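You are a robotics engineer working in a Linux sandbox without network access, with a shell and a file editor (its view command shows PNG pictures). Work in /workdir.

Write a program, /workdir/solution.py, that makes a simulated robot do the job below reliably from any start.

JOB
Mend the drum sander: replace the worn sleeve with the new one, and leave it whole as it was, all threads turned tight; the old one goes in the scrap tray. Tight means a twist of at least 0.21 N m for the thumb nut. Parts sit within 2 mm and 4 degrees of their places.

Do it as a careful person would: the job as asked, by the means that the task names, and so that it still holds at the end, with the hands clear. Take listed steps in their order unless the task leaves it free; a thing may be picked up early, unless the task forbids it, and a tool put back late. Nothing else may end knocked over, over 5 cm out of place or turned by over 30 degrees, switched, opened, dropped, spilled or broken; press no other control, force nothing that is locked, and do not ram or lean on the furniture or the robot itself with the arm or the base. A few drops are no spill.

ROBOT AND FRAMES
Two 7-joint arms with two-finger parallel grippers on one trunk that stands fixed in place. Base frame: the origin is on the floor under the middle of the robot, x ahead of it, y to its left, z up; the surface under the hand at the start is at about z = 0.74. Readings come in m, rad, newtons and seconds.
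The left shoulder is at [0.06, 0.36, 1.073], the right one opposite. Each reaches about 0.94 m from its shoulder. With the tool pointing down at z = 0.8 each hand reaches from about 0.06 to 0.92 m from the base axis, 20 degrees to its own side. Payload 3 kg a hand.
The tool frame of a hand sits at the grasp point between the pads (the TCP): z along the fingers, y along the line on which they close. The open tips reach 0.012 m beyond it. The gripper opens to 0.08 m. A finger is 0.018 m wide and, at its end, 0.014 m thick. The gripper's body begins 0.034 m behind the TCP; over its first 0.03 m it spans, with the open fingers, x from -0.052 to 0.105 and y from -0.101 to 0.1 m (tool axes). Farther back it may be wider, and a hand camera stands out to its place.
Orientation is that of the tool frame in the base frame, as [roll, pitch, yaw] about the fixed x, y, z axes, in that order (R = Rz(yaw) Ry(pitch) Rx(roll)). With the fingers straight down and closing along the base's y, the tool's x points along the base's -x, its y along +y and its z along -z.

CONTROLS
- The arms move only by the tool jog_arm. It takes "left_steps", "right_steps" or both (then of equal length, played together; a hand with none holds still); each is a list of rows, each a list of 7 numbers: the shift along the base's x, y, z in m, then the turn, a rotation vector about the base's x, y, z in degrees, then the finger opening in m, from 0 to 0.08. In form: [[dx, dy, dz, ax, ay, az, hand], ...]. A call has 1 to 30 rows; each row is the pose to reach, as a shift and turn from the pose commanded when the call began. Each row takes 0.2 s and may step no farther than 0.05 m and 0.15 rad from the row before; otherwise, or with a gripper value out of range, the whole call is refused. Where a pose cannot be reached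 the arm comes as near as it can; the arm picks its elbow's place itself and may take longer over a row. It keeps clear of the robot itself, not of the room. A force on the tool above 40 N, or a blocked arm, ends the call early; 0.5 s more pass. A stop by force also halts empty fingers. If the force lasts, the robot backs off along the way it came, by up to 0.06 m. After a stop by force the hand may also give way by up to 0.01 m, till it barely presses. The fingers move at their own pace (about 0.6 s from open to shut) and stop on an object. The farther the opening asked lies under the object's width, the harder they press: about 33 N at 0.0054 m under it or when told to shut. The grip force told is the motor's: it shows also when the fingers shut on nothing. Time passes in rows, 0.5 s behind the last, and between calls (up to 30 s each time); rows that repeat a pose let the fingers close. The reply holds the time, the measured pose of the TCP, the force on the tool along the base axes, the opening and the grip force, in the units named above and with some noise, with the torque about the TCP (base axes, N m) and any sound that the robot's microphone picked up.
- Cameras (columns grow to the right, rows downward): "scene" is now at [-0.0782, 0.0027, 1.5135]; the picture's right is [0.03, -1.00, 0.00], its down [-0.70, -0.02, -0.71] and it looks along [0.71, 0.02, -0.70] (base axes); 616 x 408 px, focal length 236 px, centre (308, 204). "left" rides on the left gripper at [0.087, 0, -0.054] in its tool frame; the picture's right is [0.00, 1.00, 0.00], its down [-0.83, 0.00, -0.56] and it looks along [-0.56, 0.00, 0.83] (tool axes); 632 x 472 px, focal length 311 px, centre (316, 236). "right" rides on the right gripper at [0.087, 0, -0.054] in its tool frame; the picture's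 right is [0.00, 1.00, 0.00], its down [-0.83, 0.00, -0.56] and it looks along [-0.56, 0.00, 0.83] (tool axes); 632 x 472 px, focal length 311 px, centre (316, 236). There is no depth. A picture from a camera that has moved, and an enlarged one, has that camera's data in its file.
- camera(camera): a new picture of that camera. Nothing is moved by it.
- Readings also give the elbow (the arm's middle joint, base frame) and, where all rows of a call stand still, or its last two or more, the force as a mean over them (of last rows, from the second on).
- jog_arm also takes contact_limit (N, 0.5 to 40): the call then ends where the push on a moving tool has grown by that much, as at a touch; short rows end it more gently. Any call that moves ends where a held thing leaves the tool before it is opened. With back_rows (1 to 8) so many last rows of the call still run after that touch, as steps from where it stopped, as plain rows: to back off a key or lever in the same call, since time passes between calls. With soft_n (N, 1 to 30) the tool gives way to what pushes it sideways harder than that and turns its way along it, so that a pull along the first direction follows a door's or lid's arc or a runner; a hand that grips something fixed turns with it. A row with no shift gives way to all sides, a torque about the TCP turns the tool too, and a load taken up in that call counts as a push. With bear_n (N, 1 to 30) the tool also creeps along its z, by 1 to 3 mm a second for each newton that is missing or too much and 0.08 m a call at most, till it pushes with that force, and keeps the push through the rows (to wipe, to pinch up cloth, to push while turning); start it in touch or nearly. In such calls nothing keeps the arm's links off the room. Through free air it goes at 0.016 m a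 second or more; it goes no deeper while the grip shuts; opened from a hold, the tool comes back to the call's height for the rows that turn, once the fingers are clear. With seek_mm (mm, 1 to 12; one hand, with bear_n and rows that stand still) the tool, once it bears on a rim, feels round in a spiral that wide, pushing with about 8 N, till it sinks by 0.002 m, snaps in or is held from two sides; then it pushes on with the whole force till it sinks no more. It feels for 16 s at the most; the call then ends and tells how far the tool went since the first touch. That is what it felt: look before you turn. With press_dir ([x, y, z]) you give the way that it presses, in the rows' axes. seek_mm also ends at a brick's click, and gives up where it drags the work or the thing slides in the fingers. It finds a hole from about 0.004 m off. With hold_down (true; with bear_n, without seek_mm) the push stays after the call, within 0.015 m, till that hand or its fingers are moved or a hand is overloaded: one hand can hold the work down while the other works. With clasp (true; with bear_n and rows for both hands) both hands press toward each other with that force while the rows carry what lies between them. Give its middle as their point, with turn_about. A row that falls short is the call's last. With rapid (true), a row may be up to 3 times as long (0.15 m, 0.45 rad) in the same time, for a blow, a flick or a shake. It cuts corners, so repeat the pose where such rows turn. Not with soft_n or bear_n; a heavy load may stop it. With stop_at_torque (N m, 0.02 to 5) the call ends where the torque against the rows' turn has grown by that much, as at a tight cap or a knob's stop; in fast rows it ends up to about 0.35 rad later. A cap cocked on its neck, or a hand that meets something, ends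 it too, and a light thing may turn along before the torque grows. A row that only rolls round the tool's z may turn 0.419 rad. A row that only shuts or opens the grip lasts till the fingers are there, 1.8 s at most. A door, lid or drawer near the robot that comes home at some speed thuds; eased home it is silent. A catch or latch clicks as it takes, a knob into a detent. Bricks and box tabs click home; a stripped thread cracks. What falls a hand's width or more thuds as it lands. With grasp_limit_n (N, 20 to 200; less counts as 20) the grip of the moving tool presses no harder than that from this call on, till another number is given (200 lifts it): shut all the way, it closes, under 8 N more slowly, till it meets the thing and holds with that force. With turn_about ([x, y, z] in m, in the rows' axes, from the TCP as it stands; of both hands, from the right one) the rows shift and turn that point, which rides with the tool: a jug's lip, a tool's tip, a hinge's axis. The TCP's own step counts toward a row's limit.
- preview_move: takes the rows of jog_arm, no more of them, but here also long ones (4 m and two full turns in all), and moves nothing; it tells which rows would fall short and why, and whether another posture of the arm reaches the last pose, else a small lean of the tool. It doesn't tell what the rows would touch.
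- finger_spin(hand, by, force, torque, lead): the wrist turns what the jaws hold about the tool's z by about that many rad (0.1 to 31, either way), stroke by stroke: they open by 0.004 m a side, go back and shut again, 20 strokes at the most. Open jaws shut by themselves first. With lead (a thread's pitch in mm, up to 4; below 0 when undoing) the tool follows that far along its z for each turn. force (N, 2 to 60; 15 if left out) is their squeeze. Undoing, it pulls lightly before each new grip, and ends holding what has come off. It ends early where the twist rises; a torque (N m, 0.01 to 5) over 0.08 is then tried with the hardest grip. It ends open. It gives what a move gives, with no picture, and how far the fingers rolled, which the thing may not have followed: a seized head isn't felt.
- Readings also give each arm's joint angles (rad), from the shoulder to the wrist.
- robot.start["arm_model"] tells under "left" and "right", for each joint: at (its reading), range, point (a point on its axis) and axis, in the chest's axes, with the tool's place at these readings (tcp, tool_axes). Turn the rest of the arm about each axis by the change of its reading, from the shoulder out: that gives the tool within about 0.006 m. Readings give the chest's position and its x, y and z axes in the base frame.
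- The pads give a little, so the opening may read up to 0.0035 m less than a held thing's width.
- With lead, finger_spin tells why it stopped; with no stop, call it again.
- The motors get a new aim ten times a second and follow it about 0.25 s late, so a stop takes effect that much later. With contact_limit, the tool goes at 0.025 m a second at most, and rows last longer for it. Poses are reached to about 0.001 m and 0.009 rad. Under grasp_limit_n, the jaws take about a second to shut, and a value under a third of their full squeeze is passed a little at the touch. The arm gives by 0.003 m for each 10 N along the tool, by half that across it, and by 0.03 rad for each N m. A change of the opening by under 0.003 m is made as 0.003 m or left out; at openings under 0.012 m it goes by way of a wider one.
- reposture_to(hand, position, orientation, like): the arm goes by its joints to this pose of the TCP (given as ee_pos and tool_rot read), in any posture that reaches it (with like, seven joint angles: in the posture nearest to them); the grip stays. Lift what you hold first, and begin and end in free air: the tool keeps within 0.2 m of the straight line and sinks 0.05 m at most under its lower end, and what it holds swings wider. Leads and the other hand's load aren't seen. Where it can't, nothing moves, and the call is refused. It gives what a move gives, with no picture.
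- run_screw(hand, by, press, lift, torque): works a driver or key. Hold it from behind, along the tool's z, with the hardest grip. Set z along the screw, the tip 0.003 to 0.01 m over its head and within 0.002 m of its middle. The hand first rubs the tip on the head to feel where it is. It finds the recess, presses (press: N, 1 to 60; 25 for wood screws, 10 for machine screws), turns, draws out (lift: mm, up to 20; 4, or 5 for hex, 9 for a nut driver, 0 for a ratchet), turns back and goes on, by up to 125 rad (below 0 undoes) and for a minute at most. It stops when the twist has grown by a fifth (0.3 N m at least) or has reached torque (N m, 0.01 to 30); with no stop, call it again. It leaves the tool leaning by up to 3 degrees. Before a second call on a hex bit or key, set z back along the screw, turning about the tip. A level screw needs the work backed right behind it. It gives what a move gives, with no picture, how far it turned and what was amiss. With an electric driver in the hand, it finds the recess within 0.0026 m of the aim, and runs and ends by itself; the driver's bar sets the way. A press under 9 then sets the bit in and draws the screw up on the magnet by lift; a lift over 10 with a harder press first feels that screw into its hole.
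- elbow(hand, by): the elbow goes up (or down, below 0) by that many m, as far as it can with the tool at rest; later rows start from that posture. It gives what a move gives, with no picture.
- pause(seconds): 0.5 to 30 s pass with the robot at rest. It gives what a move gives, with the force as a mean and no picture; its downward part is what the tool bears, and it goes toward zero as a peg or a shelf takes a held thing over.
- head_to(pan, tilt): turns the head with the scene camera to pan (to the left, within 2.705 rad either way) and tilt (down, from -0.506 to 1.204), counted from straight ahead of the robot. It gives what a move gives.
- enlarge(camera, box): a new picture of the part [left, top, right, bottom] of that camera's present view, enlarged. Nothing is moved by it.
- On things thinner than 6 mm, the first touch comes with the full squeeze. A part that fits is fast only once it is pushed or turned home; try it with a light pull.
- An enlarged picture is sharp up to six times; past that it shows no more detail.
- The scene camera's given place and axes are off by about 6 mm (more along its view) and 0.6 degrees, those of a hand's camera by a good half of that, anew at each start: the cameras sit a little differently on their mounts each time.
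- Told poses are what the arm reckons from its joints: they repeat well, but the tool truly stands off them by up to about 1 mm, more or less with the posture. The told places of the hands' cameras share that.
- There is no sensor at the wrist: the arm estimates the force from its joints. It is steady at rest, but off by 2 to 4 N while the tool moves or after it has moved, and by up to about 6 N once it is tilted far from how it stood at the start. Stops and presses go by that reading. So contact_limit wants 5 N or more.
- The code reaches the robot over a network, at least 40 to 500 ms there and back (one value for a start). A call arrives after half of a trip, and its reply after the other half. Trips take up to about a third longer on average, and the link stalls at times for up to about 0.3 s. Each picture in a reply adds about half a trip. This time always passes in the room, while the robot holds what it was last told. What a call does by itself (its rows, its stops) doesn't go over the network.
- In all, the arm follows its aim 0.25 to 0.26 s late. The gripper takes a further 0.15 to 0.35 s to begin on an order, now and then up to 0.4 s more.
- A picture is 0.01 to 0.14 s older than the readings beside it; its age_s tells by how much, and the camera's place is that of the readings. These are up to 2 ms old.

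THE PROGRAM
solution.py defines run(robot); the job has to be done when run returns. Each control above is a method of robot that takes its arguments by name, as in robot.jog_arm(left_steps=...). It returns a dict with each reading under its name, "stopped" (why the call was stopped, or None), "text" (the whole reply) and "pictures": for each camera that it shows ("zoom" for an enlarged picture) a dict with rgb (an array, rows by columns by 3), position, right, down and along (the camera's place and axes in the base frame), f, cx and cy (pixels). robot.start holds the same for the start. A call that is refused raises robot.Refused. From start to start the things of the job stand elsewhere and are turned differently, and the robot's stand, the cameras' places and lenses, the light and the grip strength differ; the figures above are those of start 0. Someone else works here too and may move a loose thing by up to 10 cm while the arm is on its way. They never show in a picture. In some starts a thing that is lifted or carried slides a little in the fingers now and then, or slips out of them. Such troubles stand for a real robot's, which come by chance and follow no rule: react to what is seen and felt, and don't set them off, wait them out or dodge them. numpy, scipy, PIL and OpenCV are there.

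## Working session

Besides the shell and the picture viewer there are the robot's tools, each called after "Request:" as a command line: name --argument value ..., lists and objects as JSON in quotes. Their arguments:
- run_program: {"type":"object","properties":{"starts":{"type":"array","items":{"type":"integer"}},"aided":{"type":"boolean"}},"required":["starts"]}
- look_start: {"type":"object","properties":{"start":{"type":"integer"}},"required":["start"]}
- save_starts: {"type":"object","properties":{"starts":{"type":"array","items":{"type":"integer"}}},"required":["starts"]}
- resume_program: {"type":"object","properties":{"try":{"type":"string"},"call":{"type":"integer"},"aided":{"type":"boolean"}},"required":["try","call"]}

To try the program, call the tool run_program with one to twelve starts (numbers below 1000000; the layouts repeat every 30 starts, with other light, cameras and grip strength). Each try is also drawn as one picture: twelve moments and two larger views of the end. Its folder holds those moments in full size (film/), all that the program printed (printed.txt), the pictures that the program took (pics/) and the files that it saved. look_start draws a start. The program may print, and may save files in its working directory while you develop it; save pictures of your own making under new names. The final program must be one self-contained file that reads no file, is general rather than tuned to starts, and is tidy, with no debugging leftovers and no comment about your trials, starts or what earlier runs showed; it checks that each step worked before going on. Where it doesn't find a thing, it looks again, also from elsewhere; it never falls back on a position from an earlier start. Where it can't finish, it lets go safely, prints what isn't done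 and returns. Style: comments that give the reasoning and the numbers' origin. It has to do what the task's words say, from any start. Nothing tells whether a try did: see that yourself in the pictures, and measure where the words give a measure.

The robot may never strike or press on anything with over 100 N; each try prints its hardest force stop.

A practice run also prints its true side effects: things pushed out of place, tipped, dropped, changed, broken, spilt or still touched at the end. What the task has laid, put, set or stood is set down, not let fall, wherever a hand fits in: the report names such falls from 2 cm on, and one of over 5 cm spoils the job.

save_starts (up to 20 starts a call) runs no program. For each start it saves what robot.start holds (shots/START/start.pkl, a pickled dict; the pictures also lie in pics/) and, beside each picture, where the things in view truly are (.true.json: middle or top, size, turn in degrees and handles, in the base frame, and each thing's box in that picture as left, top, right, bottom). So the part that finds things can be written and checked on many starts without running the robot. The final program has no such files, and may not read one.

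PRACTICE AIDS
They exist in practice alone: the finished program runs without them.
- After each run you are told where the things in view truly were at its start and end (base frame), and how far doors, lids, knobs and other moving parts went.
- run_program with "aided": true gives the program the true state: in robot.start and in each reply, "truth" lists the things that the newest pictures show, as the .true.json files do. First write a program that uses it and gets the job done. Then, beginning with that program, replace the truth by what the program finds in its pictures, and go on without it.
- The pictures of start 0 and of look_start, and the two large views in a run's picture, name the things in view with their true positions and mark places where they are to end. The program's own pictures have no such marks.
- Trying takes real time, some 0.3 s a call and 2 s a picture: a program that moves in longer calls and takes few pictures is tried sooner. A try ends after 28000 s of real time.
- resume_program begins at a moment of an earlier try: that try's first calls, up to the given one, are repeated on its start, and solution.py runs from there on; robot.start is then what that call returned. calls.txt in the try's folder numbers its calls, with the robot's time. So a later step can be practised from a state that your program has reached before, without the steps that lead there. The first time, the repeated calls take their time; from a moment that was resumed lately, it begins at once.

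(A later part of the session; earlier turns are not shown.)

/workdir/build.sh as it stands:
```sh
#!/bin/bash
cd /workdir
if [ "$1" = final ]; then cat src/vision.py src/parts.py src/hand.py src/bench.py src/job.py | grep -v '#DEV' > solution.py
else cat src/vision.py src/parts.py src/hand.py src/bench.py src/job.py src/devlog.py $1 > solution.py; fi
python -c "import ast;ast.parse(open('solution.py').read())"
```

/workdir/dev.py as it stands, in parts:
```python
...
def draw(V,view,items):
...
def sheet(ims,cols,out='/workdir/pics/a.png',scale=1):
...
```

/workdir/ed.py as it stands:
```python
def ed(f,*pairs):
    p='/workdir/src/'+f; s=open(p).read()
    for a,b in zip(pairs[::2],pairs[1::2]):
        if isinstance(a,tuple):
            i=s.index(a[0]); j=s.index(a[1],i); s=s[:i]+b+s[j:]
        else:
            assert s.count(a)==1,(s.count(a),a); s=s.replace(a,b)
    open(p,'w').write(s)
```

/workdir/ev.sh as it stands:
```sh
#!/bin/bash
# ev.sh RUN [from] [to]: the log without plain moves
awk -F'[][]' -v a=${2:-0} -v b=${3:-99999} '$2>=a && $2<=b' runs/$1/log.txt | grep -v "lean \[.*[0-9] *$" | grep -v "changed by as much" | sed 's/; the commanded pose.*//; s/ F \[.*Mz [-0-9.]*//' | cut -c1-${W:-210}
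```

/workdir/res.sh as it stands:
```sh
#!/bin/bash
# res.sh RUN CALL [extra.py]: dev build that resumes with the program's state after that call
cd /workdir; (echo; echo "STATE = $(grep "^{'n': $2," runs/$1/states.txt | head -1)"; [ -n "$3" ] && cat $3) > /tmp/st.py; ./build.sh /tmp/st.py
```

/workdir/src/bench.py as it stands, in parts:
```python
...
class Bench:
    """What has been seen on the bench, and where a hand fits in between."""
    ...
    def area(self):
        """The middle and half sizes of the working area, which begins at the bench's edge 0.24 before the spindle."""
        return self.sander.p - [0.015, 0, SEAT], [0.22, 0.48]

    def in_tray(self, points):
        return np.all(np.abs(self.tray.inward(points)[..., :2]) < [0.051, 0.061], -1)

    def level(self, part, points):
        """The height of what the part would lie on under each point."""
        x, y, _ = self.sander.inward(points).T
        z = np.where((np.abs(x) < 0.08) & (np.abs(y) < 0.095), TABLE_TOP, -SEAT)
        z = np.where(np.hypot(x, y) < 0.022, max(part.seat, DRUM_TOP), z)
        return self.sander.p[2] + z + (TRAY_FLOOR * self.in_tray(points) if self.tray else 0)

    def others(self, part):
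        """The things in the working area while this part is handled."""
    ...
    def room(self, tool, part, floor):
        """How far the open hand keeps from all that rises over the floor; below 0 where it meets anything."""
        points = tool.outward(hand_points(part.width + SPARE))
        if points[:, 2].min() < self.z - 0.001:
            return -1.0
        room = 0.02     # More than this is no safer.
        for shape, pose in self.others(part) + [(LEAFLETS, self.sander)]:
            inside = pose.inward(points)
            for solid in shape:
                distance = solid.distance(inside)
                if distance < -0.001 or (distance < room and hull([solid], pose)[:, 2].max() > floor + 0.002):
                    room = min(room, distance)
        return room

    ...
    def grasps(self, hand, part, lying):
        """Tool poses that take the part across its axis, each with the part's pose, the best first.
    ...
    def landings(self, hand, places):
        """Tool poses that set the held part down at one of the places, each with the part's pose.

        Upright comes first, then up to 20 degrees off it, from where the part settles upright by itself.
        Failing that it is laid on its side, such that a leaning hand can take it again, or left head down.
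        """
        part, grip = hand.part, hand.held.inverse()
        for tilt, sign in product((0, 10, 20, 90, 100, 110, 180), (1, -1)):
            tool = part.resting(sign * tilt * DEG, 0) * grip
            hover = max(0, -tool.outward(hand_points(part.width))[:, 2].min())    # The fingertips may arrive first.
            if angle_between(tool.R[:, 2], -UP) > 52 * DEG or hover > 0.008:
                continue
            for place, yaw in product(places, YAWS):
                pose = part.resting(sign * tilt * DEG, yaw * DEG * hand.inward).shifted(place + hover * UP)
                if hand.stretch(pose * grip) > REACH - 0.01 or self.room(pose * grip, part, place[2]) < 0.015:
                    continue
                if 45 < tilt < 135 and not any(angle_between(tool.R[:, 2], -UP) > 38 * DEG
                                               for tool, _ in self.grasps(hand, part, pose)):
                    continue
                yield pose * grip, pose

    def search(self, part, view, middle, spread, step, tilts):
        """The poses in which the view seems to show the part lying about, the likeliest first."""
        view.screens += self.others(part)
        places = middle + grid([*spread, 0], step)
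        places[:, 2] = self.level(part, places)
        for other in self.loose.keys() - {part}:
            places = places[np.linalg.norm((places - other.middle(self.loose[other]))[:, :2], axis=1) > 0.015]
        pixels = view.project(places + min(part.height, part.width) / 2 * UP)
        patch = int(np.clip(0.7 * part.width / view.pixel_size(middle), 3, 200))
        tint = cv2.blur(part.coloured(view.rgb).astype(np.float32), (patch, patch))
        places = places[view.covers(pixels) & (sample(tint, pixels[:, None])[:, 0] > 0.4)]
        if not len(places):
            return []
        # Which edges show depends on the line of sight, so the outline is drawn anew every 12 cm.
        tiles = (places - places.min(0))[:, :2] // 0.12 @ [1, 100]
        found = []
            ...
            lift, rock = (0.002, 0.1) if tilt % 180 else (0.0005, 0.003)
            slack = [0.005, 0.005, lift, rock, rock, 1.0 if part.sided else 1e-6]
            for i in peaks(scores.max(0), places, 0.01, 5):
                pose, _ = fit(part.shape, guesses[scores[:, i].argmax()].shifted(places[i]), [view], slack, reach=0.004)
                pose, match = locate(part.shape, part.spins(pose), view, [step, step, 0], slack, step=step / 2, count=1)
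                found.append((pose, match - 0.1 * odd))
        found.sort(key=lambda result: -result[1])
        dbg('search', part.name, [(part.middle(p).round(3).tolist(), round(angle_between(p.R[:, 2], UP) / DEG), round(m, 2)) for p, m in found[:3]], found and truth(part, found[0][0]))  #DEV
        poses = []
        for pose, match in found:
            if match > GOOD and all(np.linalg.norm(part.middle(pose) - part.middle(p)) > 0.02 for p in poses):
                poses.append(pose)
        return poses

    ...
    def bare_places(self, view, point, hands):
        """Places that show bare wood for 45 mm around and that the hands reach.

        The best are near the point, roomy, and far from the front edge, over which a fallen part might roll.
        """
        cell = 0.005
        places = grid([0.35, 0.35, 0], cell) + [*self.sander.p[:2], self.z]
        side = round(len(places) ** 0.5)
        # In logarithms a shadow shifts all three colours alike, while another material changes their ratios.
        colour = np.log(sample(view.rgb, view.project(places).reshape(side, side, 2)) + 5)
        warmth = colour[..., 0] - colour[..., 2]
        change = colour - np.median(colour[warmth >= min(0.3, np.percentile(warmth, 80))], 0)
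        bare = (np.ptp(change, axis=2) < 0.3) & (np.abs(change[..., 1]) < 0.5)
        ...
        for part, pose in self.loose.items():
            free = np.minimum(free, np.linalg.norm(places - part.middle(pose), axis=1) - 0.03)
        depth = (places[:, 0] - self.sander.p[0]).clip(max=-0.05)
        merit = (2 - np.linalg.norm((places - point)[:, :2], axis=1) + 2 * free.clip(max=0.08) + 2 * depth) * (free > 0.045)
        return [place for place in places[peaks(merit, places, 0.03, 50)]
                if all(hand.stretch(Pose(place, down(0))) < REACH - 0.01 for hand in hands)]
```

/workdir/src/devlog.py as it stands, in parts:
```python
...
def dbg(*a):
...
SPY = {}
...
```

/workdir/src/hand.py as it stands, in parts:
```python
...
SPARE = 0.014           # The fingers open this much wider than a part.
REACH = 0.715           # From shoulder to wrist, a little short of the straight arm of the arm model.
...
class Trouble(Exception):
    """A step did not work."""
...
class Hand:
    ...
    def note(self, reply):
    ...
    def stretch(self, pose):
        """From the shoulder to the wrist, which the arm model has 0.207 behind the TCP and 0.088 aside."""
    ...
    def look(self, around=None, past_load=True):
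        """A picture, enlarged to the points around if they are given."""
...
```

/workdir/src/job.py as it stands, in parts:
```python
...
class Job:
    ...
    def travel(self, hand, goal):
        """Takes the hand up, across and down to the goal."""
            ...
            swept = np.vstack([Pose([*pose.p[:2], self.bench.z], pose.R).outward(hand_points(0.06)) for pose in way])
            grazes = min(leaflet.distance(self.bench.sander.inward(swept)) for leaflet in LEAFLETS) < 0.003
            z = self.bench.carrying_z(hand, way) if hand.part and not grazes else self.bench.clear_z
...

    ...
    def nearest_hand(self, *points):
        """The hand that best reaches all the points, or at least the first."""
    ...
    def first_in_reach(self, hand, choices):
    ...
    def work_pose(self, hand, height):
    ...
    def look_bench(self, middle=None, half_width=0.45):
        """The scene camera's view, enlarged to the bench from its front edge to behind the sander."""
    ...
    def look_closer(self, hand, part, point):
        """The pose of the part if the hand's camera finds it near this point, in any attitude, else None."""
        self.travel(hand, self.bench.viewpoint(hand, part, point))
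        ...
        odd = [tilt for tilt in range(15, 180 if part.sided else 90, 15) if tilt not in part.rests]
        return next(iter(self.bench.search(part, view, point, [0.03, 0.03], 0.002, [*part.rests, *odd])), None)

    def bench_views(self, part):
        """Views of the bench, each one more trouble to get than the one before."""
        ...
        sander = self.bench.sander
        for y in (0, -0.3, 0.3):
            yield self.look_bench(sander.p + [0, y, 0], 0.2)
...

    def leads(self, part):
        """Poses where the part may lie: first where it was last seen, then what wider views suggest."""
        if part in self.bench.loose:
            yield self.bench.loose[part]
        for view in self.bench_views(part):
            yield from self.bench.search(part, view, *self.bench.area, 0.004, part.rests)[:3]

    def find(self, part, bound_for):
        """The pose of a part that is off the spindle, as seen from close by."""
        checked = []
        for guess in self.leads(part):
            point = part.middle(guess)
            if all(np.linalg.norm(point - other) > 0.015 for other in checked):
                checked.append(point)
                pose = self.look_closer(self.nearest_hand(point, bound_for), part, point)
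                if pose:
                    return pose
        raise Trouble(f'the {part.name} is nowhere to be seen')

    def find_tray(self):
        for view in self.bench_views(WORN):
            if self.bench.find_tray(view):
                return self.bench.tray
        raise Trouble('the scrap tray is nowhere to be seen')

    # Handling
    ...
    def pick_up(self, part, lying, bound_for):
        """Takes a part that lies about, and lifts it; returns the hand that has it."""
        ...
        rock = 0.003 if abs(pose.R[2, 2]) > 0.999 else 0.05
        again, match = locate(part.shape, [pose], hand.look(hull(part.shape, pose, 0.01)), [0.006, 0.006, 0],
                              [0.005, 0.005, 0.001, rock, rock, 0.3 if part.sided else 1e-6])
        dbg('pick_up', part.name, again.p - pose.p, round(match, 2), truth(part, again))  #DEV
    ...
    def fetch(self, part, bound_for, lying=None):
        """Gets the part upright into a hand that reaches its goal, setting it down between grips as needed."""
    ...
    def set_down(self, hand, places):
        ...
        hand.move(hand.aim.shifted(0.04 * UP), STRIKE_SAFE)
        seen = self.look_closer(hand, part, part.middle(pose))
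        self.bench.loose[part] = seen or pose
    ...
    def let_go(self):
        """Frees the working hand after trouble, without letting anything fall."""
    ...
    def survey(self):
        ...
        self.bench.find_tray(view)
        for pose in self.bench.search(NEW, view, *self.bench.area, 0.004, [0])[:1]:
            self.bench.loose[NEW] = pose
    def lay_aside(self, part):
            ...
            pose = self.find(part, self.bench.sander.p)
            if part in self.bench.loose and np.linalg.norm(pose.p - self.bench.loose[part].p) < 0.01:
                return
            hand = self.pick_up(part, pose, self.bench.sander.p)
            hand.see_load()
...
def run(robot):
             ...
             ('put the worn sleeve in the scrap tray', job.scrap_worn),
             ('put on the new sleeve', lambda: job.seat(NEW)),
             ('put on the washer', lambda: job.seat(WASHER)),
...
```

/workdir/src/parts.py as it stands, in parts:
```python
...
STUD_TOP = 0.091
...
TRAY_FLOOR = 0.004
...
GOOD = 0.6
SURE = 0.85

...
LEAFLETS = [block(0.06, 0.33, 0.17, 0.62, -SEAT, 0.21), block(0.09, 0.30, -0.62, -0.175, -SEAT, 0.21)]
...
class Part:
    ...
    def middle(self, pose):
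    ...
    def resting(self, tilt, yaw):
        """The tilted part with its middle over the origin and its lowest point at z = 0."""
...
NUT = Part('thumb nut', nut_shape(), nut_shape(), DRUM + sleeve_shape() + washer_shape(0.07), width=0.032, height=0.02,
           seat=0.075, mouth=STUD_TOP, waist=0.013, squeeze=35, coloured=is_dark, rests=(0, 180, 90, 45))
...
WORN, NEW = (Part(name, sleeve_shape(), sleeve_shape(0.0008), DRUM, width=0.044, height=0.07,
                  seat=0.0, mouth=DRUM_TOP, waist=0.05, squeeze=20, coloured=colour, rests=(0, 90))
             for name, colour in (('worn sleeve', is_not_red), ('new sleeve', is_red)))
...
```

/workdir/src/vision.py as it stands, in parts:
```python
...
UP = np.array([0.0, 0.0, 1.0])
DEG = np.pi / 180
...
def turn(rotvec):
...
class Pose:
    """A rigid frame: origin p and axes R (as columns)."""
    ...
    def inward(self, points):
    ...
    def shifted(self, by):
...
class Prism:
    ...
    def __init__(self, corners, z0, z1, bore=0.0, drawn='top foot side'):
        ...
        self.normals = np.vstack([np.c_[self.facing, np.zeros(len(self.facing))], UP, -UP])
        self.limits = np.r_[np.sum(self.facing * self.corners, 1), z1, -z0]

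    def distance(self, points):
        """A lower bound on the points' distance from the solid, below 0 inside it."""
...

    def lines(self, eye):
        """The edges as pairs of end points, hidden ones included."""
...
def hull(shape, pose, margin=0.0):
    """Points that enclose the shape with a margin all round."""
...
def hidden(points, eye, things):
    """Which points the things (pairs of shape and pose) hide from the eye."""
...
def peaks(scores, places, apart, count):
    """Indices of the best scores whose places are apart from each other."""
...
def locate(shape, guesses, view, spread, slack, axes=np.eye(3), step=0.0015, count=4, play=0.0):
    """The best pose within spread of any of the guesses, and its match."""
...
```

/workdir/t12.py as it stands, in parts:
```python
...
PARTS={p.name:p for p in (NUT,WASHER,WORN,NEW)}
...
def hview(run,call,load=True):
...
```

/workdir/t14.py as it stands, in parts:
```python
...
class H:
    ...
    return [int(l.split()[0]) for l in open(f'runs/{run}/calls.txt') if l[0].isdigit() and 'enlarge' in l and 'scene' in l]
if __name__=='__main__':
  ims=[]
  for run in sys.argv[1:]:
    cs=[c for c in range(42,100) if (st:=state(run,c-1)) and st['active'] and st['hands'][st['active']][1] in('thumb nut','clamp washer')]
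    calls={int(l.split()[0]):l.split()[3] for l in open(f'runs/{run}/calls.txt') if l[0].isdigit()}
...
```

View /workdir/pics/a.png

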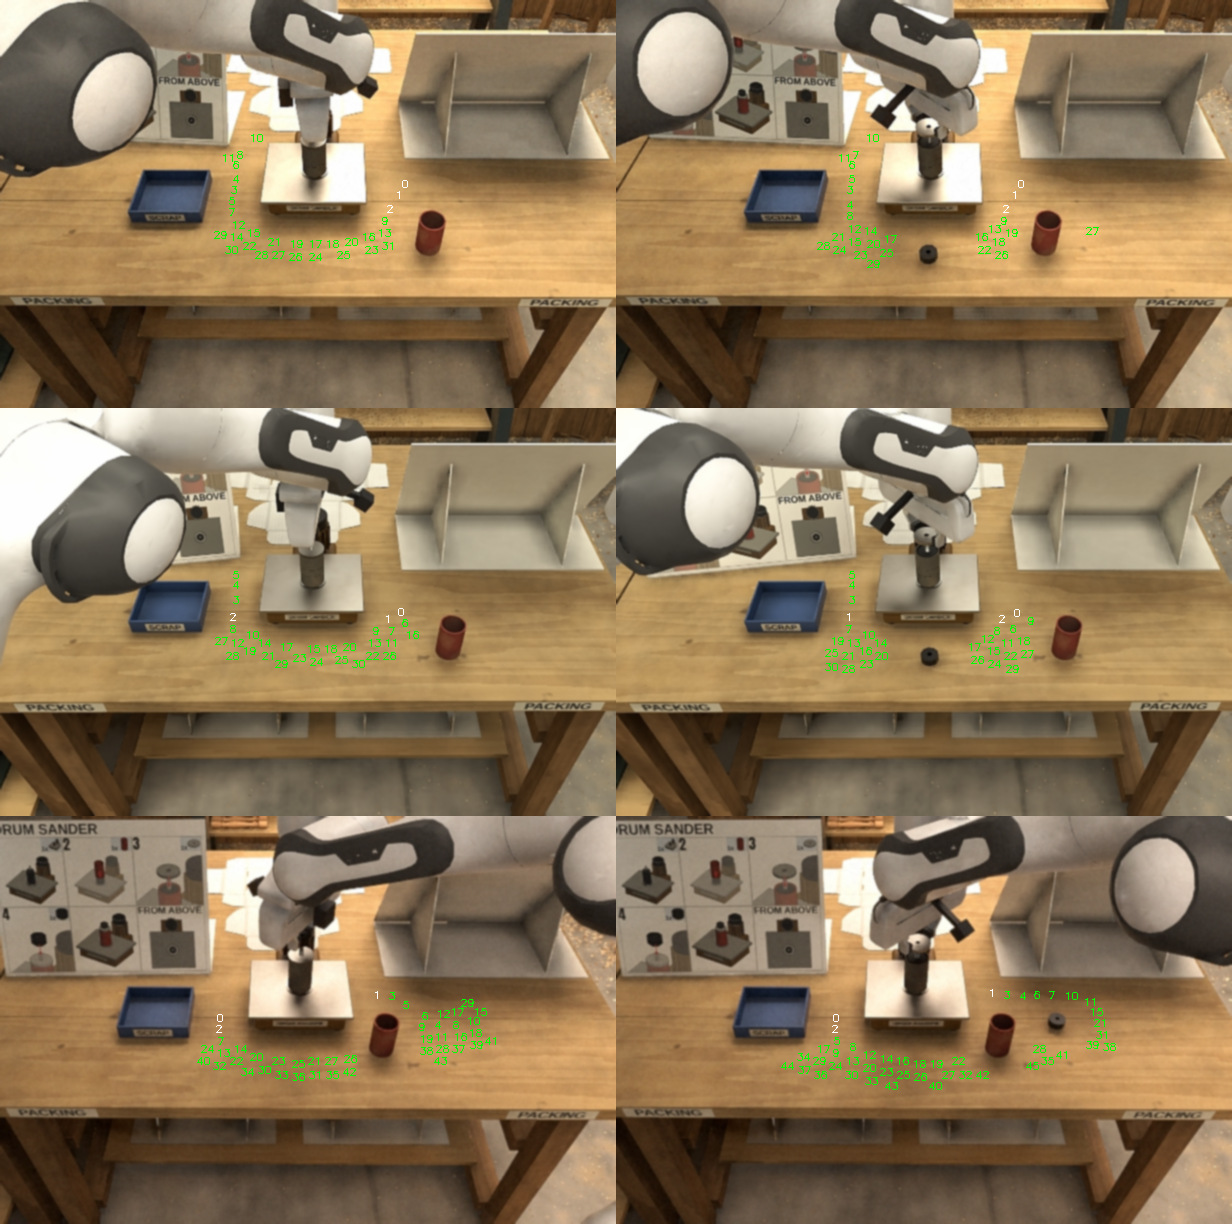

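```bash
cd /workdir && nproc && cat > t15.py <<'E'
from t14 import *
from multiprocessing import Pool
b=Bench(Pose([.7,-.055,.796])); b.tray=Pose([.67,.215,.74]); b.loose={WORN:Pose([.67,.215,.744])}
xs=np.arange(-.23,.16,.015); ys=np.arange(.42,-.43,-.015)
def cell(a):
    name,tilt,yaws,x,y=a; part=PARTS[name]; p=b.sander.p+[x,y,0]; p[2]=b.level(part,p)
    ok=n=0
    for yaw in yaws:
        pose=part.resting(tilt*DEG,yaw*DEG).shifted(p)
        pts=hull(part.shape,pose)
        if any(s.distance(q.inward(pts))<-0.001 for sh,q in b.others(part) for s in sh): continue
        n+=1
        ok+=any(h.stretch(t)<REACH and h.stretch(Pose([*t.p[:2],b.clear_z],t.R))<REACH for h in (H('left'),H('right')) for t,_ in b.grasps(h,part,pose))
    return (60,60,60) if not n else (255*(1-ok/n),200*ok/n,0)
if __name__=='__main__':
    ims=[]
    with Pool() as P:
        for a in (('thumb nut',0,[0]),('clamp washer',0,[0]),('thumb nut',90,[10,100,190,280]),('new sleeve',90,[0,45,90,135])):
            t=time.time(); r=np.array(P.map(cell,[(*a,x,y) for x in xs[::-1] for y in ys]),np.uint8).reshape(len(xs),len(ys),3); print(time.time()-t)
            im=cv2.resize(r,None,fx=10,fy=10,interpolation=cv2.INTER_NEAREST)
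            f=lambda x,y:(int((.42-y)/.0015+5),int((xs[-1]-x)/.0015+5))
            cv2.rectangle(im,f(-.08,-.095),f(.08,.095),(255,255,255)); cv2.rectangle(im,f(-.085,.205),f(.025,.335),(255,255,255)); cv2.putText(im,str(a[:2]),(5,250),0,.5,(255,255,255)); ims.append(im)
    sheet(ims,2)
E
OMP_NUM_THREADS=1 OPENBLAS_NUM_THREADS=1 timeout 570 python t15.py
```

```text
2
```

```bash
cd /workdir && python - <<'E'
from ed import ed
ed('vision.py',
("    def distance(self, points):","    def lines("),
'''    def distance(self, points, most):
        """A lower bound on the points' distance from the solid, below 0 inside it, and no more than most."""
        near = points[np.all(np.abs(points - self.box.mean(0)) < np.ptp(self.box, axis=0) / 2 + most, 1)]
        return (near @ self.normals.T - self.limits).max(1).min(initial=most)

''',
"        self.limits = np.r_[np.sum(self.facing * self.corners, 1), z1, -z0]\n",
"""        self.limits = np.r_[np.sum(self.facing * self.corners, 1), z1, -z0]
        self.box = np.array([[*self.corners.min(0), z0], [*self.corners.max(0), z1]])
""")
ed('bench.py',"solid.distance(inside)","solid.distance(inside, 0.02)")
ed('job.py',"leaflet.distance(self.bench.sander.inward(swept)) for","leaflet.distance(self.bench.sander.inward(swept), 0.01) for")
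E
./build.sh; python - <<'E'
s=open('/workdir/t15.py').read()
s=s.replace("""        ok+=any(h.stretch(t)<REACH and h.stretch(Pose([*t.p[:2],b.clear_z],t.R))<REACH for h in (H('left'),H('right')) for t,_ in b.grasps(h,part,pose))""",
"""        try:
            for h in (H('left'),H('right'))[::1 if y>0 else -1]:
                def room(t,part,floor):
                    if max(h.stretch(t),h.stretch(Pose([*t.p[:2],b.clear_z],t.R)))>REACH: return -1
                    if Bench.room(b,t,part,floor)>0.003: raise StopIteration
                    return -1
                b.room=room; b.grasps(h,part,pose)
        except StopIteration: ok+=1""").replace('.015','.02').replace('.0015','.002')
open('/workdir/t15.py','w').write(s)
E
OMP_NUM_THREADS=1 OPENBLAS_NUM_THREADS=1 timeout 570 python t15.py
```

```text
multiprocessing.pool.RemoteTraceback: 
"""
Traceback (most recent call last):
  File "/workdir/t15.py", line 11, in cell
    if any(s.distance(q.inward(pts))<-0.001 for sh,q in b.others(part) for s in sh): continue
       ~~~^^^^^^^^^^^^^^^^^^^^^^^^^^^^^^^^^^^^^^^^^^^^^^^^^^^^^^^^^^^^^^^^^^^^^^^^^
  File "/workdir/t15.py", line 11, in <genexpr>
    if any(s.distance(q.inward(pts))<-0.001 for sh,q in b.others(part) for s in sh): continue
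           ~~~~~~~~~~^^^^^^^^^^^^^^^
TypeError: Prism.distance() missing 1 required positional argument: 'most'
"""

The above exception was the direct cause of the following exception:

Traceback (most recent call last):
  File "/workdir/t15.py", line 26, in <module>
    t=time.time(); r=np.array(P.map(cell,[(*a,x,y) for x in xs[::-1] for y in ys]),np.uint8).reshape(len(xs),len(ys),3); print(time.time()-t)
                              ~~~~~^^^^^^^^^^^^^^^^^^^^^^^^^^^^^^^^^^^^^^^^^^^^^^^
TypeError: Prism.distance() missing 1 required positional argument: 'most'
```

View /workdir/pics/a.png

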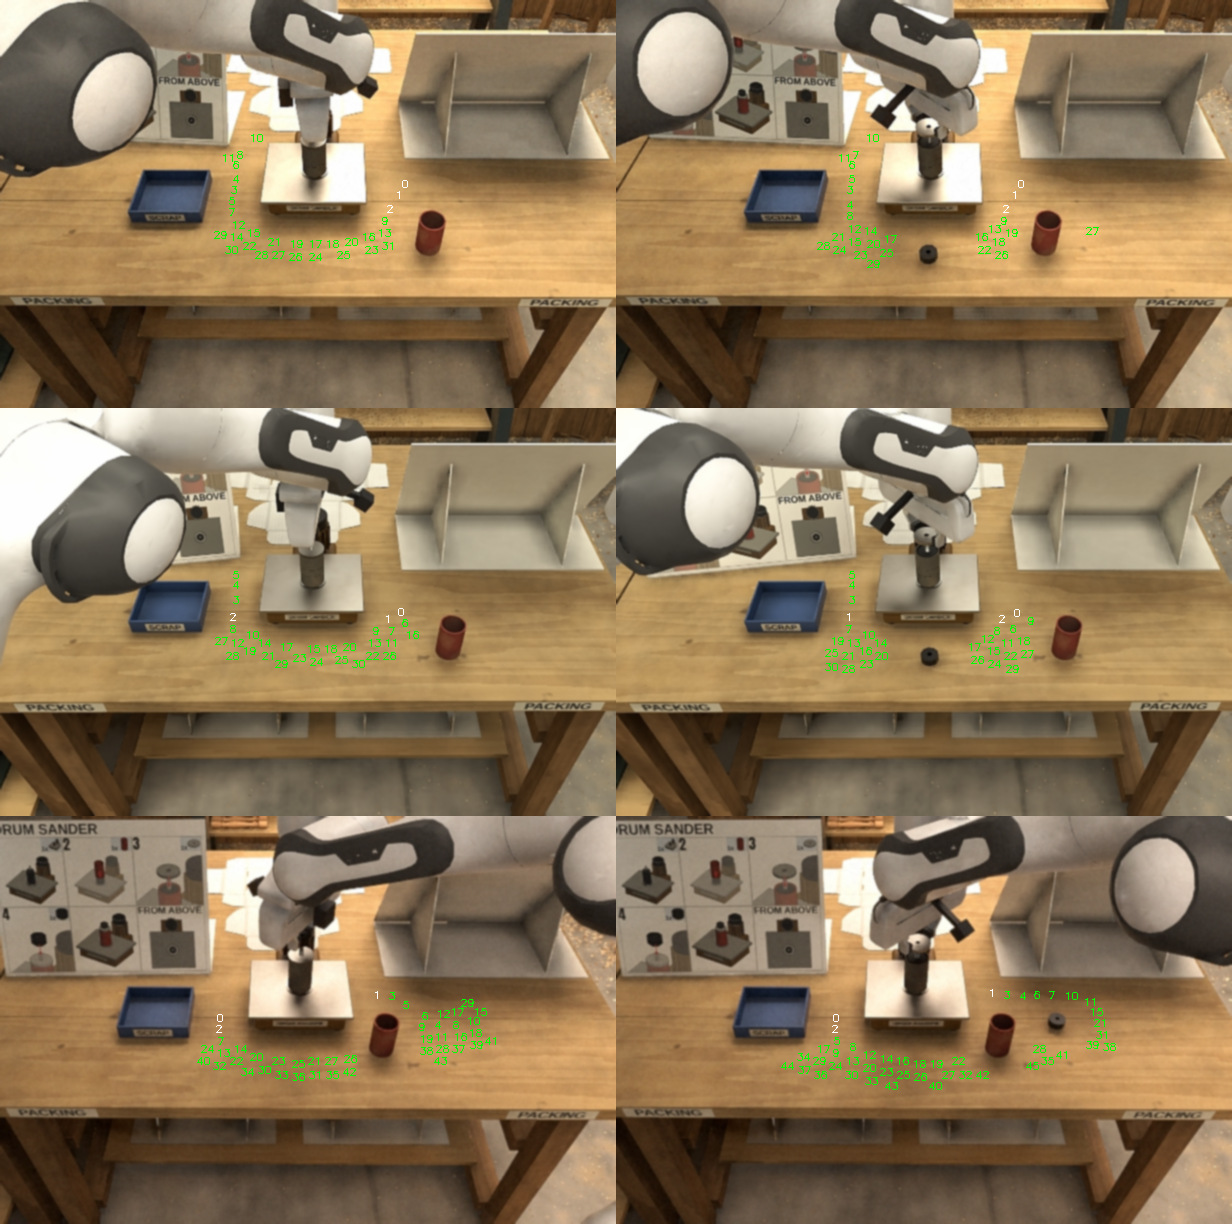

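```bash
cd /workdir && sed -i 's/s.distance(q.inward(pts))/s.distance(q.inward(pts),.01)/' t15.py && OMP_NUM_THREADS=1 OPENBLAS_NUM_THREADS=1 timeout 570 python t15.py
```

```text
61.27093577384949
26.99375867843628
15.358346939086914
11.841477870941162
```

View /workdir/pics/a.png

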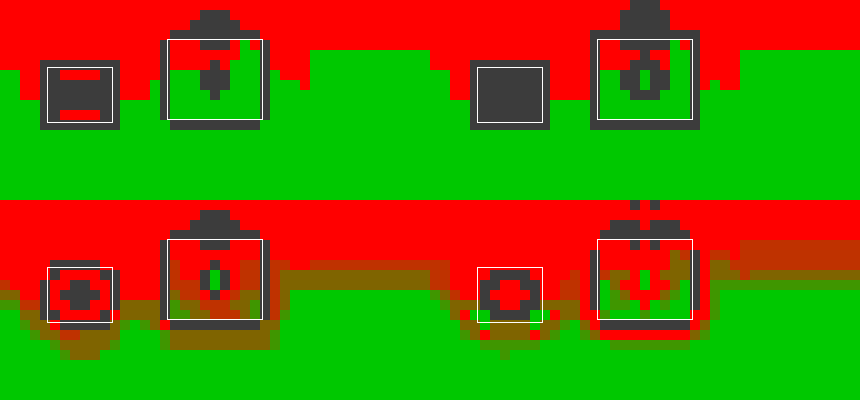

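```bash
cd /workdir && python - <<'E'
from ed import ed
ed('bench.py',"place[2]) < 0.015:","place[2]) < 0.012:")
E
cat > x_drop.py <<'E'
def prelude(job, steps):
    part = PART; rng = np.random.default_rng(SEED)
    s = job.bench.sander.p; got = {}
    def step(): got['h'] = job.fetch(part, s)
    for i in range(COUNT):
        n0 = SPY['n']
        ok = False
        for _ in range(2):
            try: step(); ok = True; break
            except (Trouble, job.robot.Refused) as e:
                dbg('TROUBLE', e)
                try: job.let_go()
                except (Trouble, job.robot.Refused) as e: dbg('TROUBLE2', e)
        dbg('RESULT', ok, SPY['n'] - n0)
        if not ok: return []
        hand = got['h']
        goal, pose = job.first_in_reach(hand, job.bench.landings(hand, job.bench.bare_places(job.look_bench(), s, [hand])))
        job.travel(hand, goal.shifted(0.025 * UP))
        end = job.work_pose(hand, STUD_TOP + hand.held.p[2] + 0.03)
        aim = hand.aim; top = Pose([*aim.p[:2], end.p[2]], aim.R)
        way = hand.way(top, 0.025); hand.aim = top; way += hand.way(end, 0.025); hand.aim = aim
        k = rng.integers(4, len(way) - 2)
        tip = turn(np.r_[rng.normal(0, 0.05, 2), 0].clip(-.07, .07))
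        way = way[:k + 1] + [Pose(p.p, tip @ way[k].R) for p in way[k + 1:k + 3]]
        rows = hand.rows(way)
        for r in rows[hand.side + '_steps'][k:]: r[6] = part.width + SPARE
        hand.note(job.robot.jog_arm(**rows)); hand.aim = hand.pose; hand.part = None; hand.opening = part.width + SPARE
        job.robot.pause(seconds=4); job.let_go(); job.look_bench(); t = SPY[part.name]
        dbg('DROP', (goal.p - s)[:2].round(3), 'at', (way[-2].p - s).round(3), '->', (t['centre'] - s).round(3), t['tilt'])
    return []
E
(echo "PART=NUT; SEED=1; COUNT=12"; cat x_drop.py) > /tmp/x.py; ./res.sh 018_start5 175 /tmp/x.py
```

```text
(no output)
```

Request:
resume_program --try "runs/018_start5" --call 175 --aided true

```text
start 5: the program ran to its end; ended at 822 s after 136 calls; force stops 0; side effects: none; picture: runs/021_start5/film.png
truly, at the start (base frame, m): new sleeve middle [0.514, -0.158, 0.775], turned -62.0 degrees; clamp washer middle [0.65, 0.045, 0.868], turned -90.0 degrees; thumb nut middle [0.65, 0.045, 0.881], turned -90.0 degrees; worn sleeve middle [0.65, 0.045, 0.831], turned -90.0 degrees; scrap tray top [0.62, 0.315, 0.744], turned -90.0 degrees; mailer leaflet middle [0.833, -0.345, 0.873], turned 90.0 degrees; scrap tray middle [0.62, 0.315, 0.755], turned -90.0 degrees; drum sander middle [0.677, 0.045, 0.813], turned -90.0 degrees
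truly, at the end (base frame, m): new sleeve middle [0.649, 0.045, 0.831], turned -101.0 degrees; clamp washer middle [0.65, 0.046, 0.868], turned -90.0 degrees; thumb nut middle [0.614, 0.032, 0.802], turned -146.0 degrees; worn sleeve middle [0.621, 0.315, 0.779], turned -45.0 degrees; scrap tray top [0.62, 0.315, 0.744], turned -90.0 degrees; scrap tray middle [0.62, 0.315, 0.755], turned -90.0 degrees
truly, parts that move: white mailer tuck flap turns from 90 (shut) to 0 (open) degrees: -0 at the start, -0 to -0 on the way, -0 at the end; white mailer lid turns from 90 (shut) to 0 (open) degrees: -0 at the start, -0 to -0 on the way, -0 at the end; white mailer left lid wing turns from 90 (shut) to 0 (open) degrees: 0 at the start, 0 to 0 on the way, 0 at the end; white mailer right lid wing turns from 90 (shut) to 0 (open) degrees: 0 at the start, 0 to 0 on the way, 0 at the end; white mailer back wall turns from 90 (shut) to 0 (open) degrees: -0 at the start, -0 to -0 on the way, -0 at the end; white mailer left back ear turns from 90 (shut) to 0 (open) degrees: 0 at the start, 0 to 0 on the way, 0 at the end; white mailer right back ear turns from 90 (shut) to 0 (open) degrees: 0 at the start, 0 to 0 on the way, 0 at the end
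Done: the new sleeve is on, the thumb nut is tight, and the worn sleeve is in the scrap tray.
```

```bash
cd /workdir && grep -E "DROP|RESULT|TROUBLE" runs/021_start5/log.txt | cut -c1-160; grep -c preview runs/021_start5/log.txt
```

```text
[193] RESULT True 14
[202] DROP [-0.045 -0.195] at [-0.029 -0.125  0.137] -> [-0.027 -0.129 -0.046] 0
[218] RESULT True 16
[226] DROP [-0.05 -0.25] at [-0.028 -0.14   0.136] -> [-0.224 -0.263 -0.046] 180
[285] RESULT True 59
[293] DROP [-0.206 -0.085] at [-0.036 -0.015  0.137] -> [-0.035 -0.013  0.006] 0
[301] TROUBLE the thumb nut is no longer where it was
[311] TROUBLE no hand gets at the thumb nut
[311] RESULT False 18
0
```

```bash
cd /workdir && ./ev.sh 021_start5 226 293 | cut -c1-190;  sed 's/; the commanded pose.*//; s/ F \[.*Mz [-0-9.]*//' runs/021_start5/log.txt | tail -18 | cut -c1-190; ./build.sh; python - <<'E'
from t12 import *
ims=[]
for c in (301,):
    v,g,st=hview('021_start5',c); ims.append(draw(S,v,[(NUT.shape,Pose([.614,.032,.792]))]))
sheet(ims,1)
E
```

```text
[226] DROP [-0.05 -0.25] at [-0.028 -0.14   0.136] -> [-0.224 -0.263 -0.046] 180
[227] search thumb nut [([0.416, -0.22, 0.75], 0, 0.95), ([0.42, -0.222, 0.75], 180, 0.91), ([0.844, -0.251, 0.756], 86, 0.86)] truth [0.425, -0.218, 0.75] tilt 180 err [-9.2 -2.1  0.1]
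[230] search thumb nut [([0.425, -0.218, 0.75], 180, 0.95), ([0.42, -0.214, 0.756], 89, 0.41), ([0.425, -0.218, 0.75], 0, 0.41)] truth [0.425, -0.218, 0.75] tilt 180 err [ 0.2 -0.3  0.2]
[234] pick_up thumb nut [0.0003 0.0003 0.0001] 0.86 truth [0.425, -0.218, 0.75] tilt 180 err [ 0.5 -0.   0.2]
[241] see_load thumb nut [ 0.0049 -0.0001 -0.0017] [-40.5729   0.2353] 0.86 truth [0.426, -0.218, 0.775] tilt 180 err [-0.6 -0.4  0.3]
[247] see_load thumb nut [ 0.0048  0.0001 -0.002 ] [-40.5002   0.1916] 0.82 truth [0.445, -0.154, 0.783] tilt 110 err [-0.2 -0.2 -0. ]
[253] search thumb nut [([0.442, -0.153, 0.755], 90, 0.94), ([0.448, -0.136, 0.756], 90, 0.34), ([0.443, -0.153, 0.75], 0, 0.33)] truth [0.442, -0.153, 0.755] tilt 90 err [-0.5 -0.1  0.2]
[257] pick_up thumb nut [0.     0.0002 0.    ] 0.89 truth [0.442, -0.153, 0.755] tilt 90 err [-0.4  0.   0.2]
[263] see_load thumb nut [ 0.0088 -0.0001  0.0126] [-40.3948   0.0741] 0.92 truth [0.441, -0.153, 0.78] tilt 90 err [0.1 0.  0.3]
[268] see_load thumb nut [0.0094 0.0004 0.012 ] [-40.2849   0.1693] 0.74 truth [0.474, -0.085, 0.777] tilt 20 err [-0.7  0.6  0.5]
[274] search thumb nut [([0.468, -0.084, 0.75], 0, 0.97), ([0.474, -0.084, 0.754], 39, 0.55), ([0.464, -0.08, 0.755], 91, 0.39)] truth [0.468, -0.084, 0.75] tilt 0 err [ 0.3 -0.4  0.2]
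[278] pick_up thumb nut [-0.0005  0.      0.0002] 0.92 truth [0.468, -0.084, 0.75] tilt 0 err [-0.3 -0.3  0.4]
[285] see_load thumb nut [-0.0006  0.0001  0.0159] [-0.0741  0.0815] 0.91 truth [0.468, -0.084, 0.775] tilt 0 err [-0.1 -0.3 -0.1]
[285] RESULT True 59
[290] 765 l prelude<resumed<run [0.6326, 0.0383, 0.933] lean [-1.4  1.7] yaw -32 gap 0.046 0.0 ['heard: thud']
[293] DROP [-0.206 -0.085] at [-0.036 -0.015  0.137] -> [-0.035 -0.013  0.006] 0
[296] search thumb nut [([0.614, 0.032, 0.802], 0, 0.87), ([0.614, 0.032, 0.802], 180, 0.39), ([0.621, 0.032, 0.805], 47, 0.38)] truth [0.614, 0.032, 0.802] tilt 0 err [ 0.1 -0.2  0.3]
[298] 787 l move<travel<pick_up [0.6118, 0.0308, 0.9665] lean [ 21.3 -36.4] yaw -140 gap 0.046 0.0 
[299] 789 l move<travel<pick_up [0.6118, 0.0309, 0.9669] lean [ 22.8 -38.6] yaw -150 gap 0.046 0.0 
[300] 792 l move<travel<pick_up [0.6123, 0.0307, 0.8425] lean [ 22.8 -38.6] yaw -150 gap 0.046 0.2 
[301] pick_up thumb nut [ 0.0001 -0.0001 -0.0002] 0.5 truth [0.614, 0.032, 0.802] tilt 0 err [ 0.1 -0.3  0.1]
[301] TROUBLE the thumb nut is no longer where it was
[302] 795 l move<rise<let_go [0.612, 0.0317, 0.9667] lean [ 22.8 -38.6] yaw -150 gap 0.046 0.1 
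[303] search thumb nut [([0.777, 0.34, 0.753], 44, 0.9), ([0.829, -0.247, 0.756], 86, 0.81), ([0.842, -0.25, 0.756], 87, 0.81)] truth [0.614, 0.032, 0.802] tilt 0 err [162.5 308.2 -48.7]
[304] 801 l move<travel<look_closer [0.5693, 0.0308, 0.9671] lean [ 22.5 -38.9] yaw -150 gap 0.046 0.1 
[305] 808 l move<travel<look_closer [0.5696, 0.3206, 0.9672] lean [ 1.  -2.6] yaw -10 gap 0.046 0.1 
[306] 810 l move<travel<look_closer [0.5691, 0.3407, 0.9671] lean [-0.2 -0. ] yaw 0 gap 0.046 0.1 
[307] 812 l move<travel<look_closer [0.6761, 0.3405, 0.9671] lean [-0.2 -0. ] yaw 0 gap 0.046 0.0 
[308] search thumb nut [([0.783, 0.337, 0.756], 54, 0.65), ([0.804, 0.342, 0.755], 88, 0.62), ([0.783, 0.325, 0.756], 54, 0.59)] truth [0.614, 0.032, 0.802] tilt 0 err [169.  304.6 -45.7]
[309] 818 l move<travel<rest [0.5689, 0.3404, 0.9671] lean [-0.2 -0.1] yaw 0 gap 0.046 0.0 
[310] 821 l move<travel<rest [0.4498, 0.4202, 1.08] lean [-0.2 -0.1] yaw 0 gap 0.046 0.1 
[311] 822 l move<travel<rest [0.4498, 0.4201, 1.0801] lean [-0.2 -0. ] yaw 0 gap 0.046 0.0 
[311] TROUBLE no hand gets at the thumb nut
[311] RESULT False 18
```

View /workdir/pics/a.png

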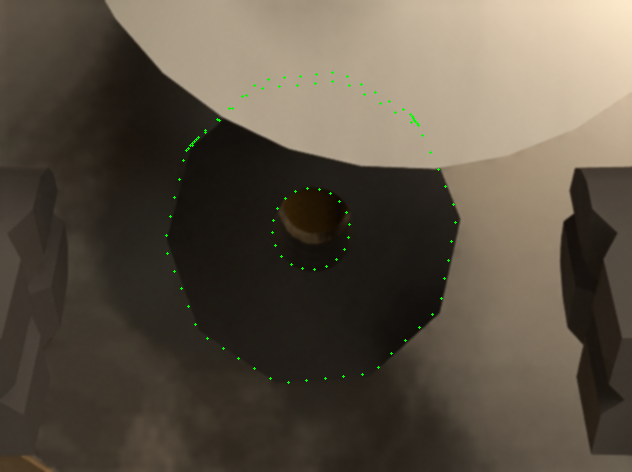

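```bash
cd /workdir && python - <<'E'
from ed import ed
ed('parts.py',"SURE = 0.85","SURE = 0.75")
ed('bench.py',
"[0.22, 0.48]","[0.22, 0.58]",
"""        return np.all(np.abs(self.tray.inward(points)[..., :2]) < [0.051, 0.061], -1)""",
"""        return self.tray is not None and np.all(np.abs(self.tray.inward(points)[..., :2]) < [0.051, 0.061], -1)""",
"(TRAY_FLOOR * self.in_tray(points) if self.tray else 0)","TRAY_FLOOR * self.in_tray(points)",
'''"""The poses in which the view seems to show the part lying about, the likeliest first."""''',
'''"""The poses in which the view seems to show the part lying about, with their matches, the best first."""''',
"""        places[:, 2] = self.level(part, places)
""","""        places[:, 2] = self.level(part, places)
        # The leaflets bear pictures of the parts.
        places = places[~hidden(places + 0.01 * UP, view.frame.p, [(LEAFLETS, self.sander)])]
""",
("        poses = []\n        for pose, match in found:","    def find_tray("),
"""        best = []
        for pose, match in found:
            if match > GOOD and all(np.linalg.norm(part.middle(pose) - part.middle(p)) > 0.02 for p, _ in best):
                best.append((pose, match))
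        return best

""",
("        depth = (places[:, 0]","        return [place for place"),
"""        forward = (self.sander.p[0] - 0.03 - places[:, 0]).clip(min=0)
        merit = 2 - np.linalg.norm((places - point)[:, :2], axis=1) + 2 * free.clip(max=0.08) - 20 * forward ** 2
        merit[(free < 0.045) | (forward > 0.15)] = 0
""",
"peaks(merit, places, 0.03, 50)","peaks(merit, places, 0.03, 80)")
ed('job.py',
'''"""The pose of the part if the hand's camera finds it near this point, in any attitude, else None."""''',
'''"""The part's pose and match if the hand's camera finds it near this point, in any attitude, else None, 0."""''',
"[*part.rests, *odd])), None)","[*part.rests, *odd])), (None, 0))",
"for y in (0, -0.3, 0.3):","for y in (0, -0.38, 0.38):",
("    def leads(self, part):","    def find_tray("),
'''    def leads(self, part):
        """Poses where the part may lie: first where it was last seen, then what wider views suggest."""
        if part in self.bench.loose:
            yield self.bench.loose[part]
        for view in self.bench_views(part):
            for pose, _ in self.bench.search(part, view, *self.bench.area, 0.004, part.rests)[:3]:
                yield pose

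    def find(self, part, bound_for):
        """The pose of a part that is off the spindle, as seen from close by."""
        checked, best, best_match = [], None, 0
        for point in map(part.middle, self.leads(part)):
            if all(np.linalg.norm(point - other) > 0.015 for other in checked):
                checked.append(point)
                pose, match = self.look_closer(self.nearest_hand(point, bound_for), part, point)
                if match > best_match:
                    best, best_match = pose, match
                if match > SURE:
                    break
        if best is None:
            raise Trouble(f'the {part.name} is nowhere to be seen')
        self.bench.loose[part] = best
        return best

''',
"""        again, match = locate(part.shape, [pose], hand.look(hull(part.shape, pose, 0.01)), [0.006, 0.006, 0],
""","""        view = hand.look(hull(part.shape, pose, 0.01))
        view.screens += self.bench.others(part)
        again, match = locate(part.shape, [pose], view, [0.006, 0.006, 0],
""",
"seen = self.look_closer(","seen, _ = self.look_closer(",
"for pose in self.bench.search(NEW,","for pose, _ in self.bench.search(NEW,",
("            if part in self.bench.loose and np.linalg.norm(pose.p","            hand = self.pick_up(part, pose, self.bench.sander.p)"),
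"""            if pose.p[2] < self.bench.sander.p[2] + 0.03 and not self.bench.in_tray(pose.p):
                return      # It is out of the way where it lies.
""")
E
grep -n "^\[293\]\|^\[294\]" runs/021_start5/log.txt | head -3; sed -n 1,3p runs/021_start5/calls.txt; grep -n "pause" runs/021_start5/calls.txt | tail -3; tail -2 runs/021_start5/calls.txt
```

```text
99:[293] DROP [-0.206 -0.085] at [-0.036 -0.015  0.137] -> [-0.035 -0.013  0.006] 0
100:[294] search thumb nut [([0.614, 0.032, 0.802], 0, 0.84), ([0.632, 0.411, 0.754], 44, 0.81), ([0.807, -0.243, 0.756], 87, 0.81)] truth [0.614, 0.032, 0.802] tilt 0 err [-0.  -0.2  0.1]
1 1.2 s pause
2 1.5 s camera
3 2.0 s camera
200:200 591.3 s pause
224:224 644.7 s pause
291:291 769.9 s pause
310 820.7 s jog_arm
311 822.0 s jog_arm
```

```bash
cd /workdir && (echo "PART=NUT; SEED=2; COUNT=12"; cat x_drop.py) > /tmp/x.py; ./res.sh 021_start5 293 /tmp/x.py
```

```text
(no output)
```

Request:
resume_program --try "runs/021_start5" --call 293 --aided true

```text
start 5: the program ran to its end; ended at 1050 s after 140 calls; force stops 0; side effects: none; picture: runs/022_start5/film.png
truly, at the start (base frame, m): new sleeve middle [0.514, -0.158, 0.775], turned -62.0 degrees; clamp washer middle [0.65, 0.045, 0.868], turned -90.0 degrees; thumb nut middle [0.65, 0.045, 0.881], turned -90.0 degrees; worn sleeve middle [0.65, 0.045, 0.831], turned -90.0 degrees; scrap tray top [0.62, 0.315, 0.744], turned -90.0 degrees; mailer leaflet middle [0.833, -0.345, 0.873], turned 90.0 degrees; scrap tray middle [0.62, 0.315, 0.755], turned -90.0 degrees; drum sander middle [0.677, 0.045, 0.813], turned -90.0 degrees
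truly, at the end (base frame, m): new sleeve middle [0.649, 0.045, 0.831], turned -101.0 degrees; clamp washer middle [0.65, 0.046, 0.868], turned -90.0 degrees; thumb nut middle [0.59, -0.206, 0.755], turned 91.0 degrees; worn sleeve middle [0.621, 0.315, 0.779], turned -45.0 degrees; scrap tray top [0.62, 0.315, 0.744], turned -90.0 degrees; mailer leaflet middle [0.839, -0.344, 0.873], turned 89.0 degrees; drum sander middle [0.676, 0.045, 0.813], turned -90.0 degrees; scrap tray middle [0.62, 0.315, 0.755], turned -90.0 degrees; white mailer left lid wing middle [0.926, -0.027, 0.741], turned to 0.0 degrees (shut 90.0, open 0.0); white mailer tuck flap middle [0.847, 0.075, 0.741], turned to -0.0 degrees (shut 90.0, open 0.0)
truly, parts that move: white mailer tuck flap turns from 90 (shut) to 0 (open) degrees: -0 at the start, -0 to -0 on the way, -0 at the end; white mailer lid turns from 90 (shut) to 0 (open) degrees: -0 at the start, -0 to -0 on the way, -0 at the end; white mailer left lid wing turns from 90 (shut) to 0 (open) degrees: 0 at the start, 0 to 0 on the way, 0 at the end; white mailer right lid wing turns from 90 (shut) to 0 (open) degrees: 0 at the start, 0 to 0 on the way, 0 at the end; white mailer back wall turns from 90 (shut) to 0 (open) degrees: -0 at the start, -0 to -0 on the way, -0 at the end; white mailer left back ear turns from 90 (shut) to 0 (open) degrees: 0 at the start, 0 to 0 on the way, 0 at the end; white mailer right back ear turns from 90 (shut) to 0 (open) degrees: 0 at the start, 0 to 0 on the way, 0 at the end
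Done: the new sleeve is on, the thumb nut is tight, and the worn sleeve is in the scrap tray.
```

```bash
cd /workdir && grep -E "DROP|RESULT|TROUBLE" runs/022_start5/log.txt | cut -c1-160; grep -c preview runs/022_start5/log.txt
```

```text
[340] RESULT True 43
[348] DROP [-0.055 -0.29 ] at [-0.011 -0.059  0.138] -> [-0.012 -0.069  0.006] 0
[388] RESULT True 40
[397] DROP [-0.07 -0.18] at [-0.063 -0.164  0.136] -> [-0.209 -0.377 -0.041] 160
[426] TROUBLE stopped in row 12 (right hand): the arm was blocked (hand on something outside); the commanded pose is now the measured one
[432] TROUBLE stopped in row 11 (right hand): the arm was blocked (hand on something outside); the commanded pose is now the measured one
[433] RESULT False 36
0
```

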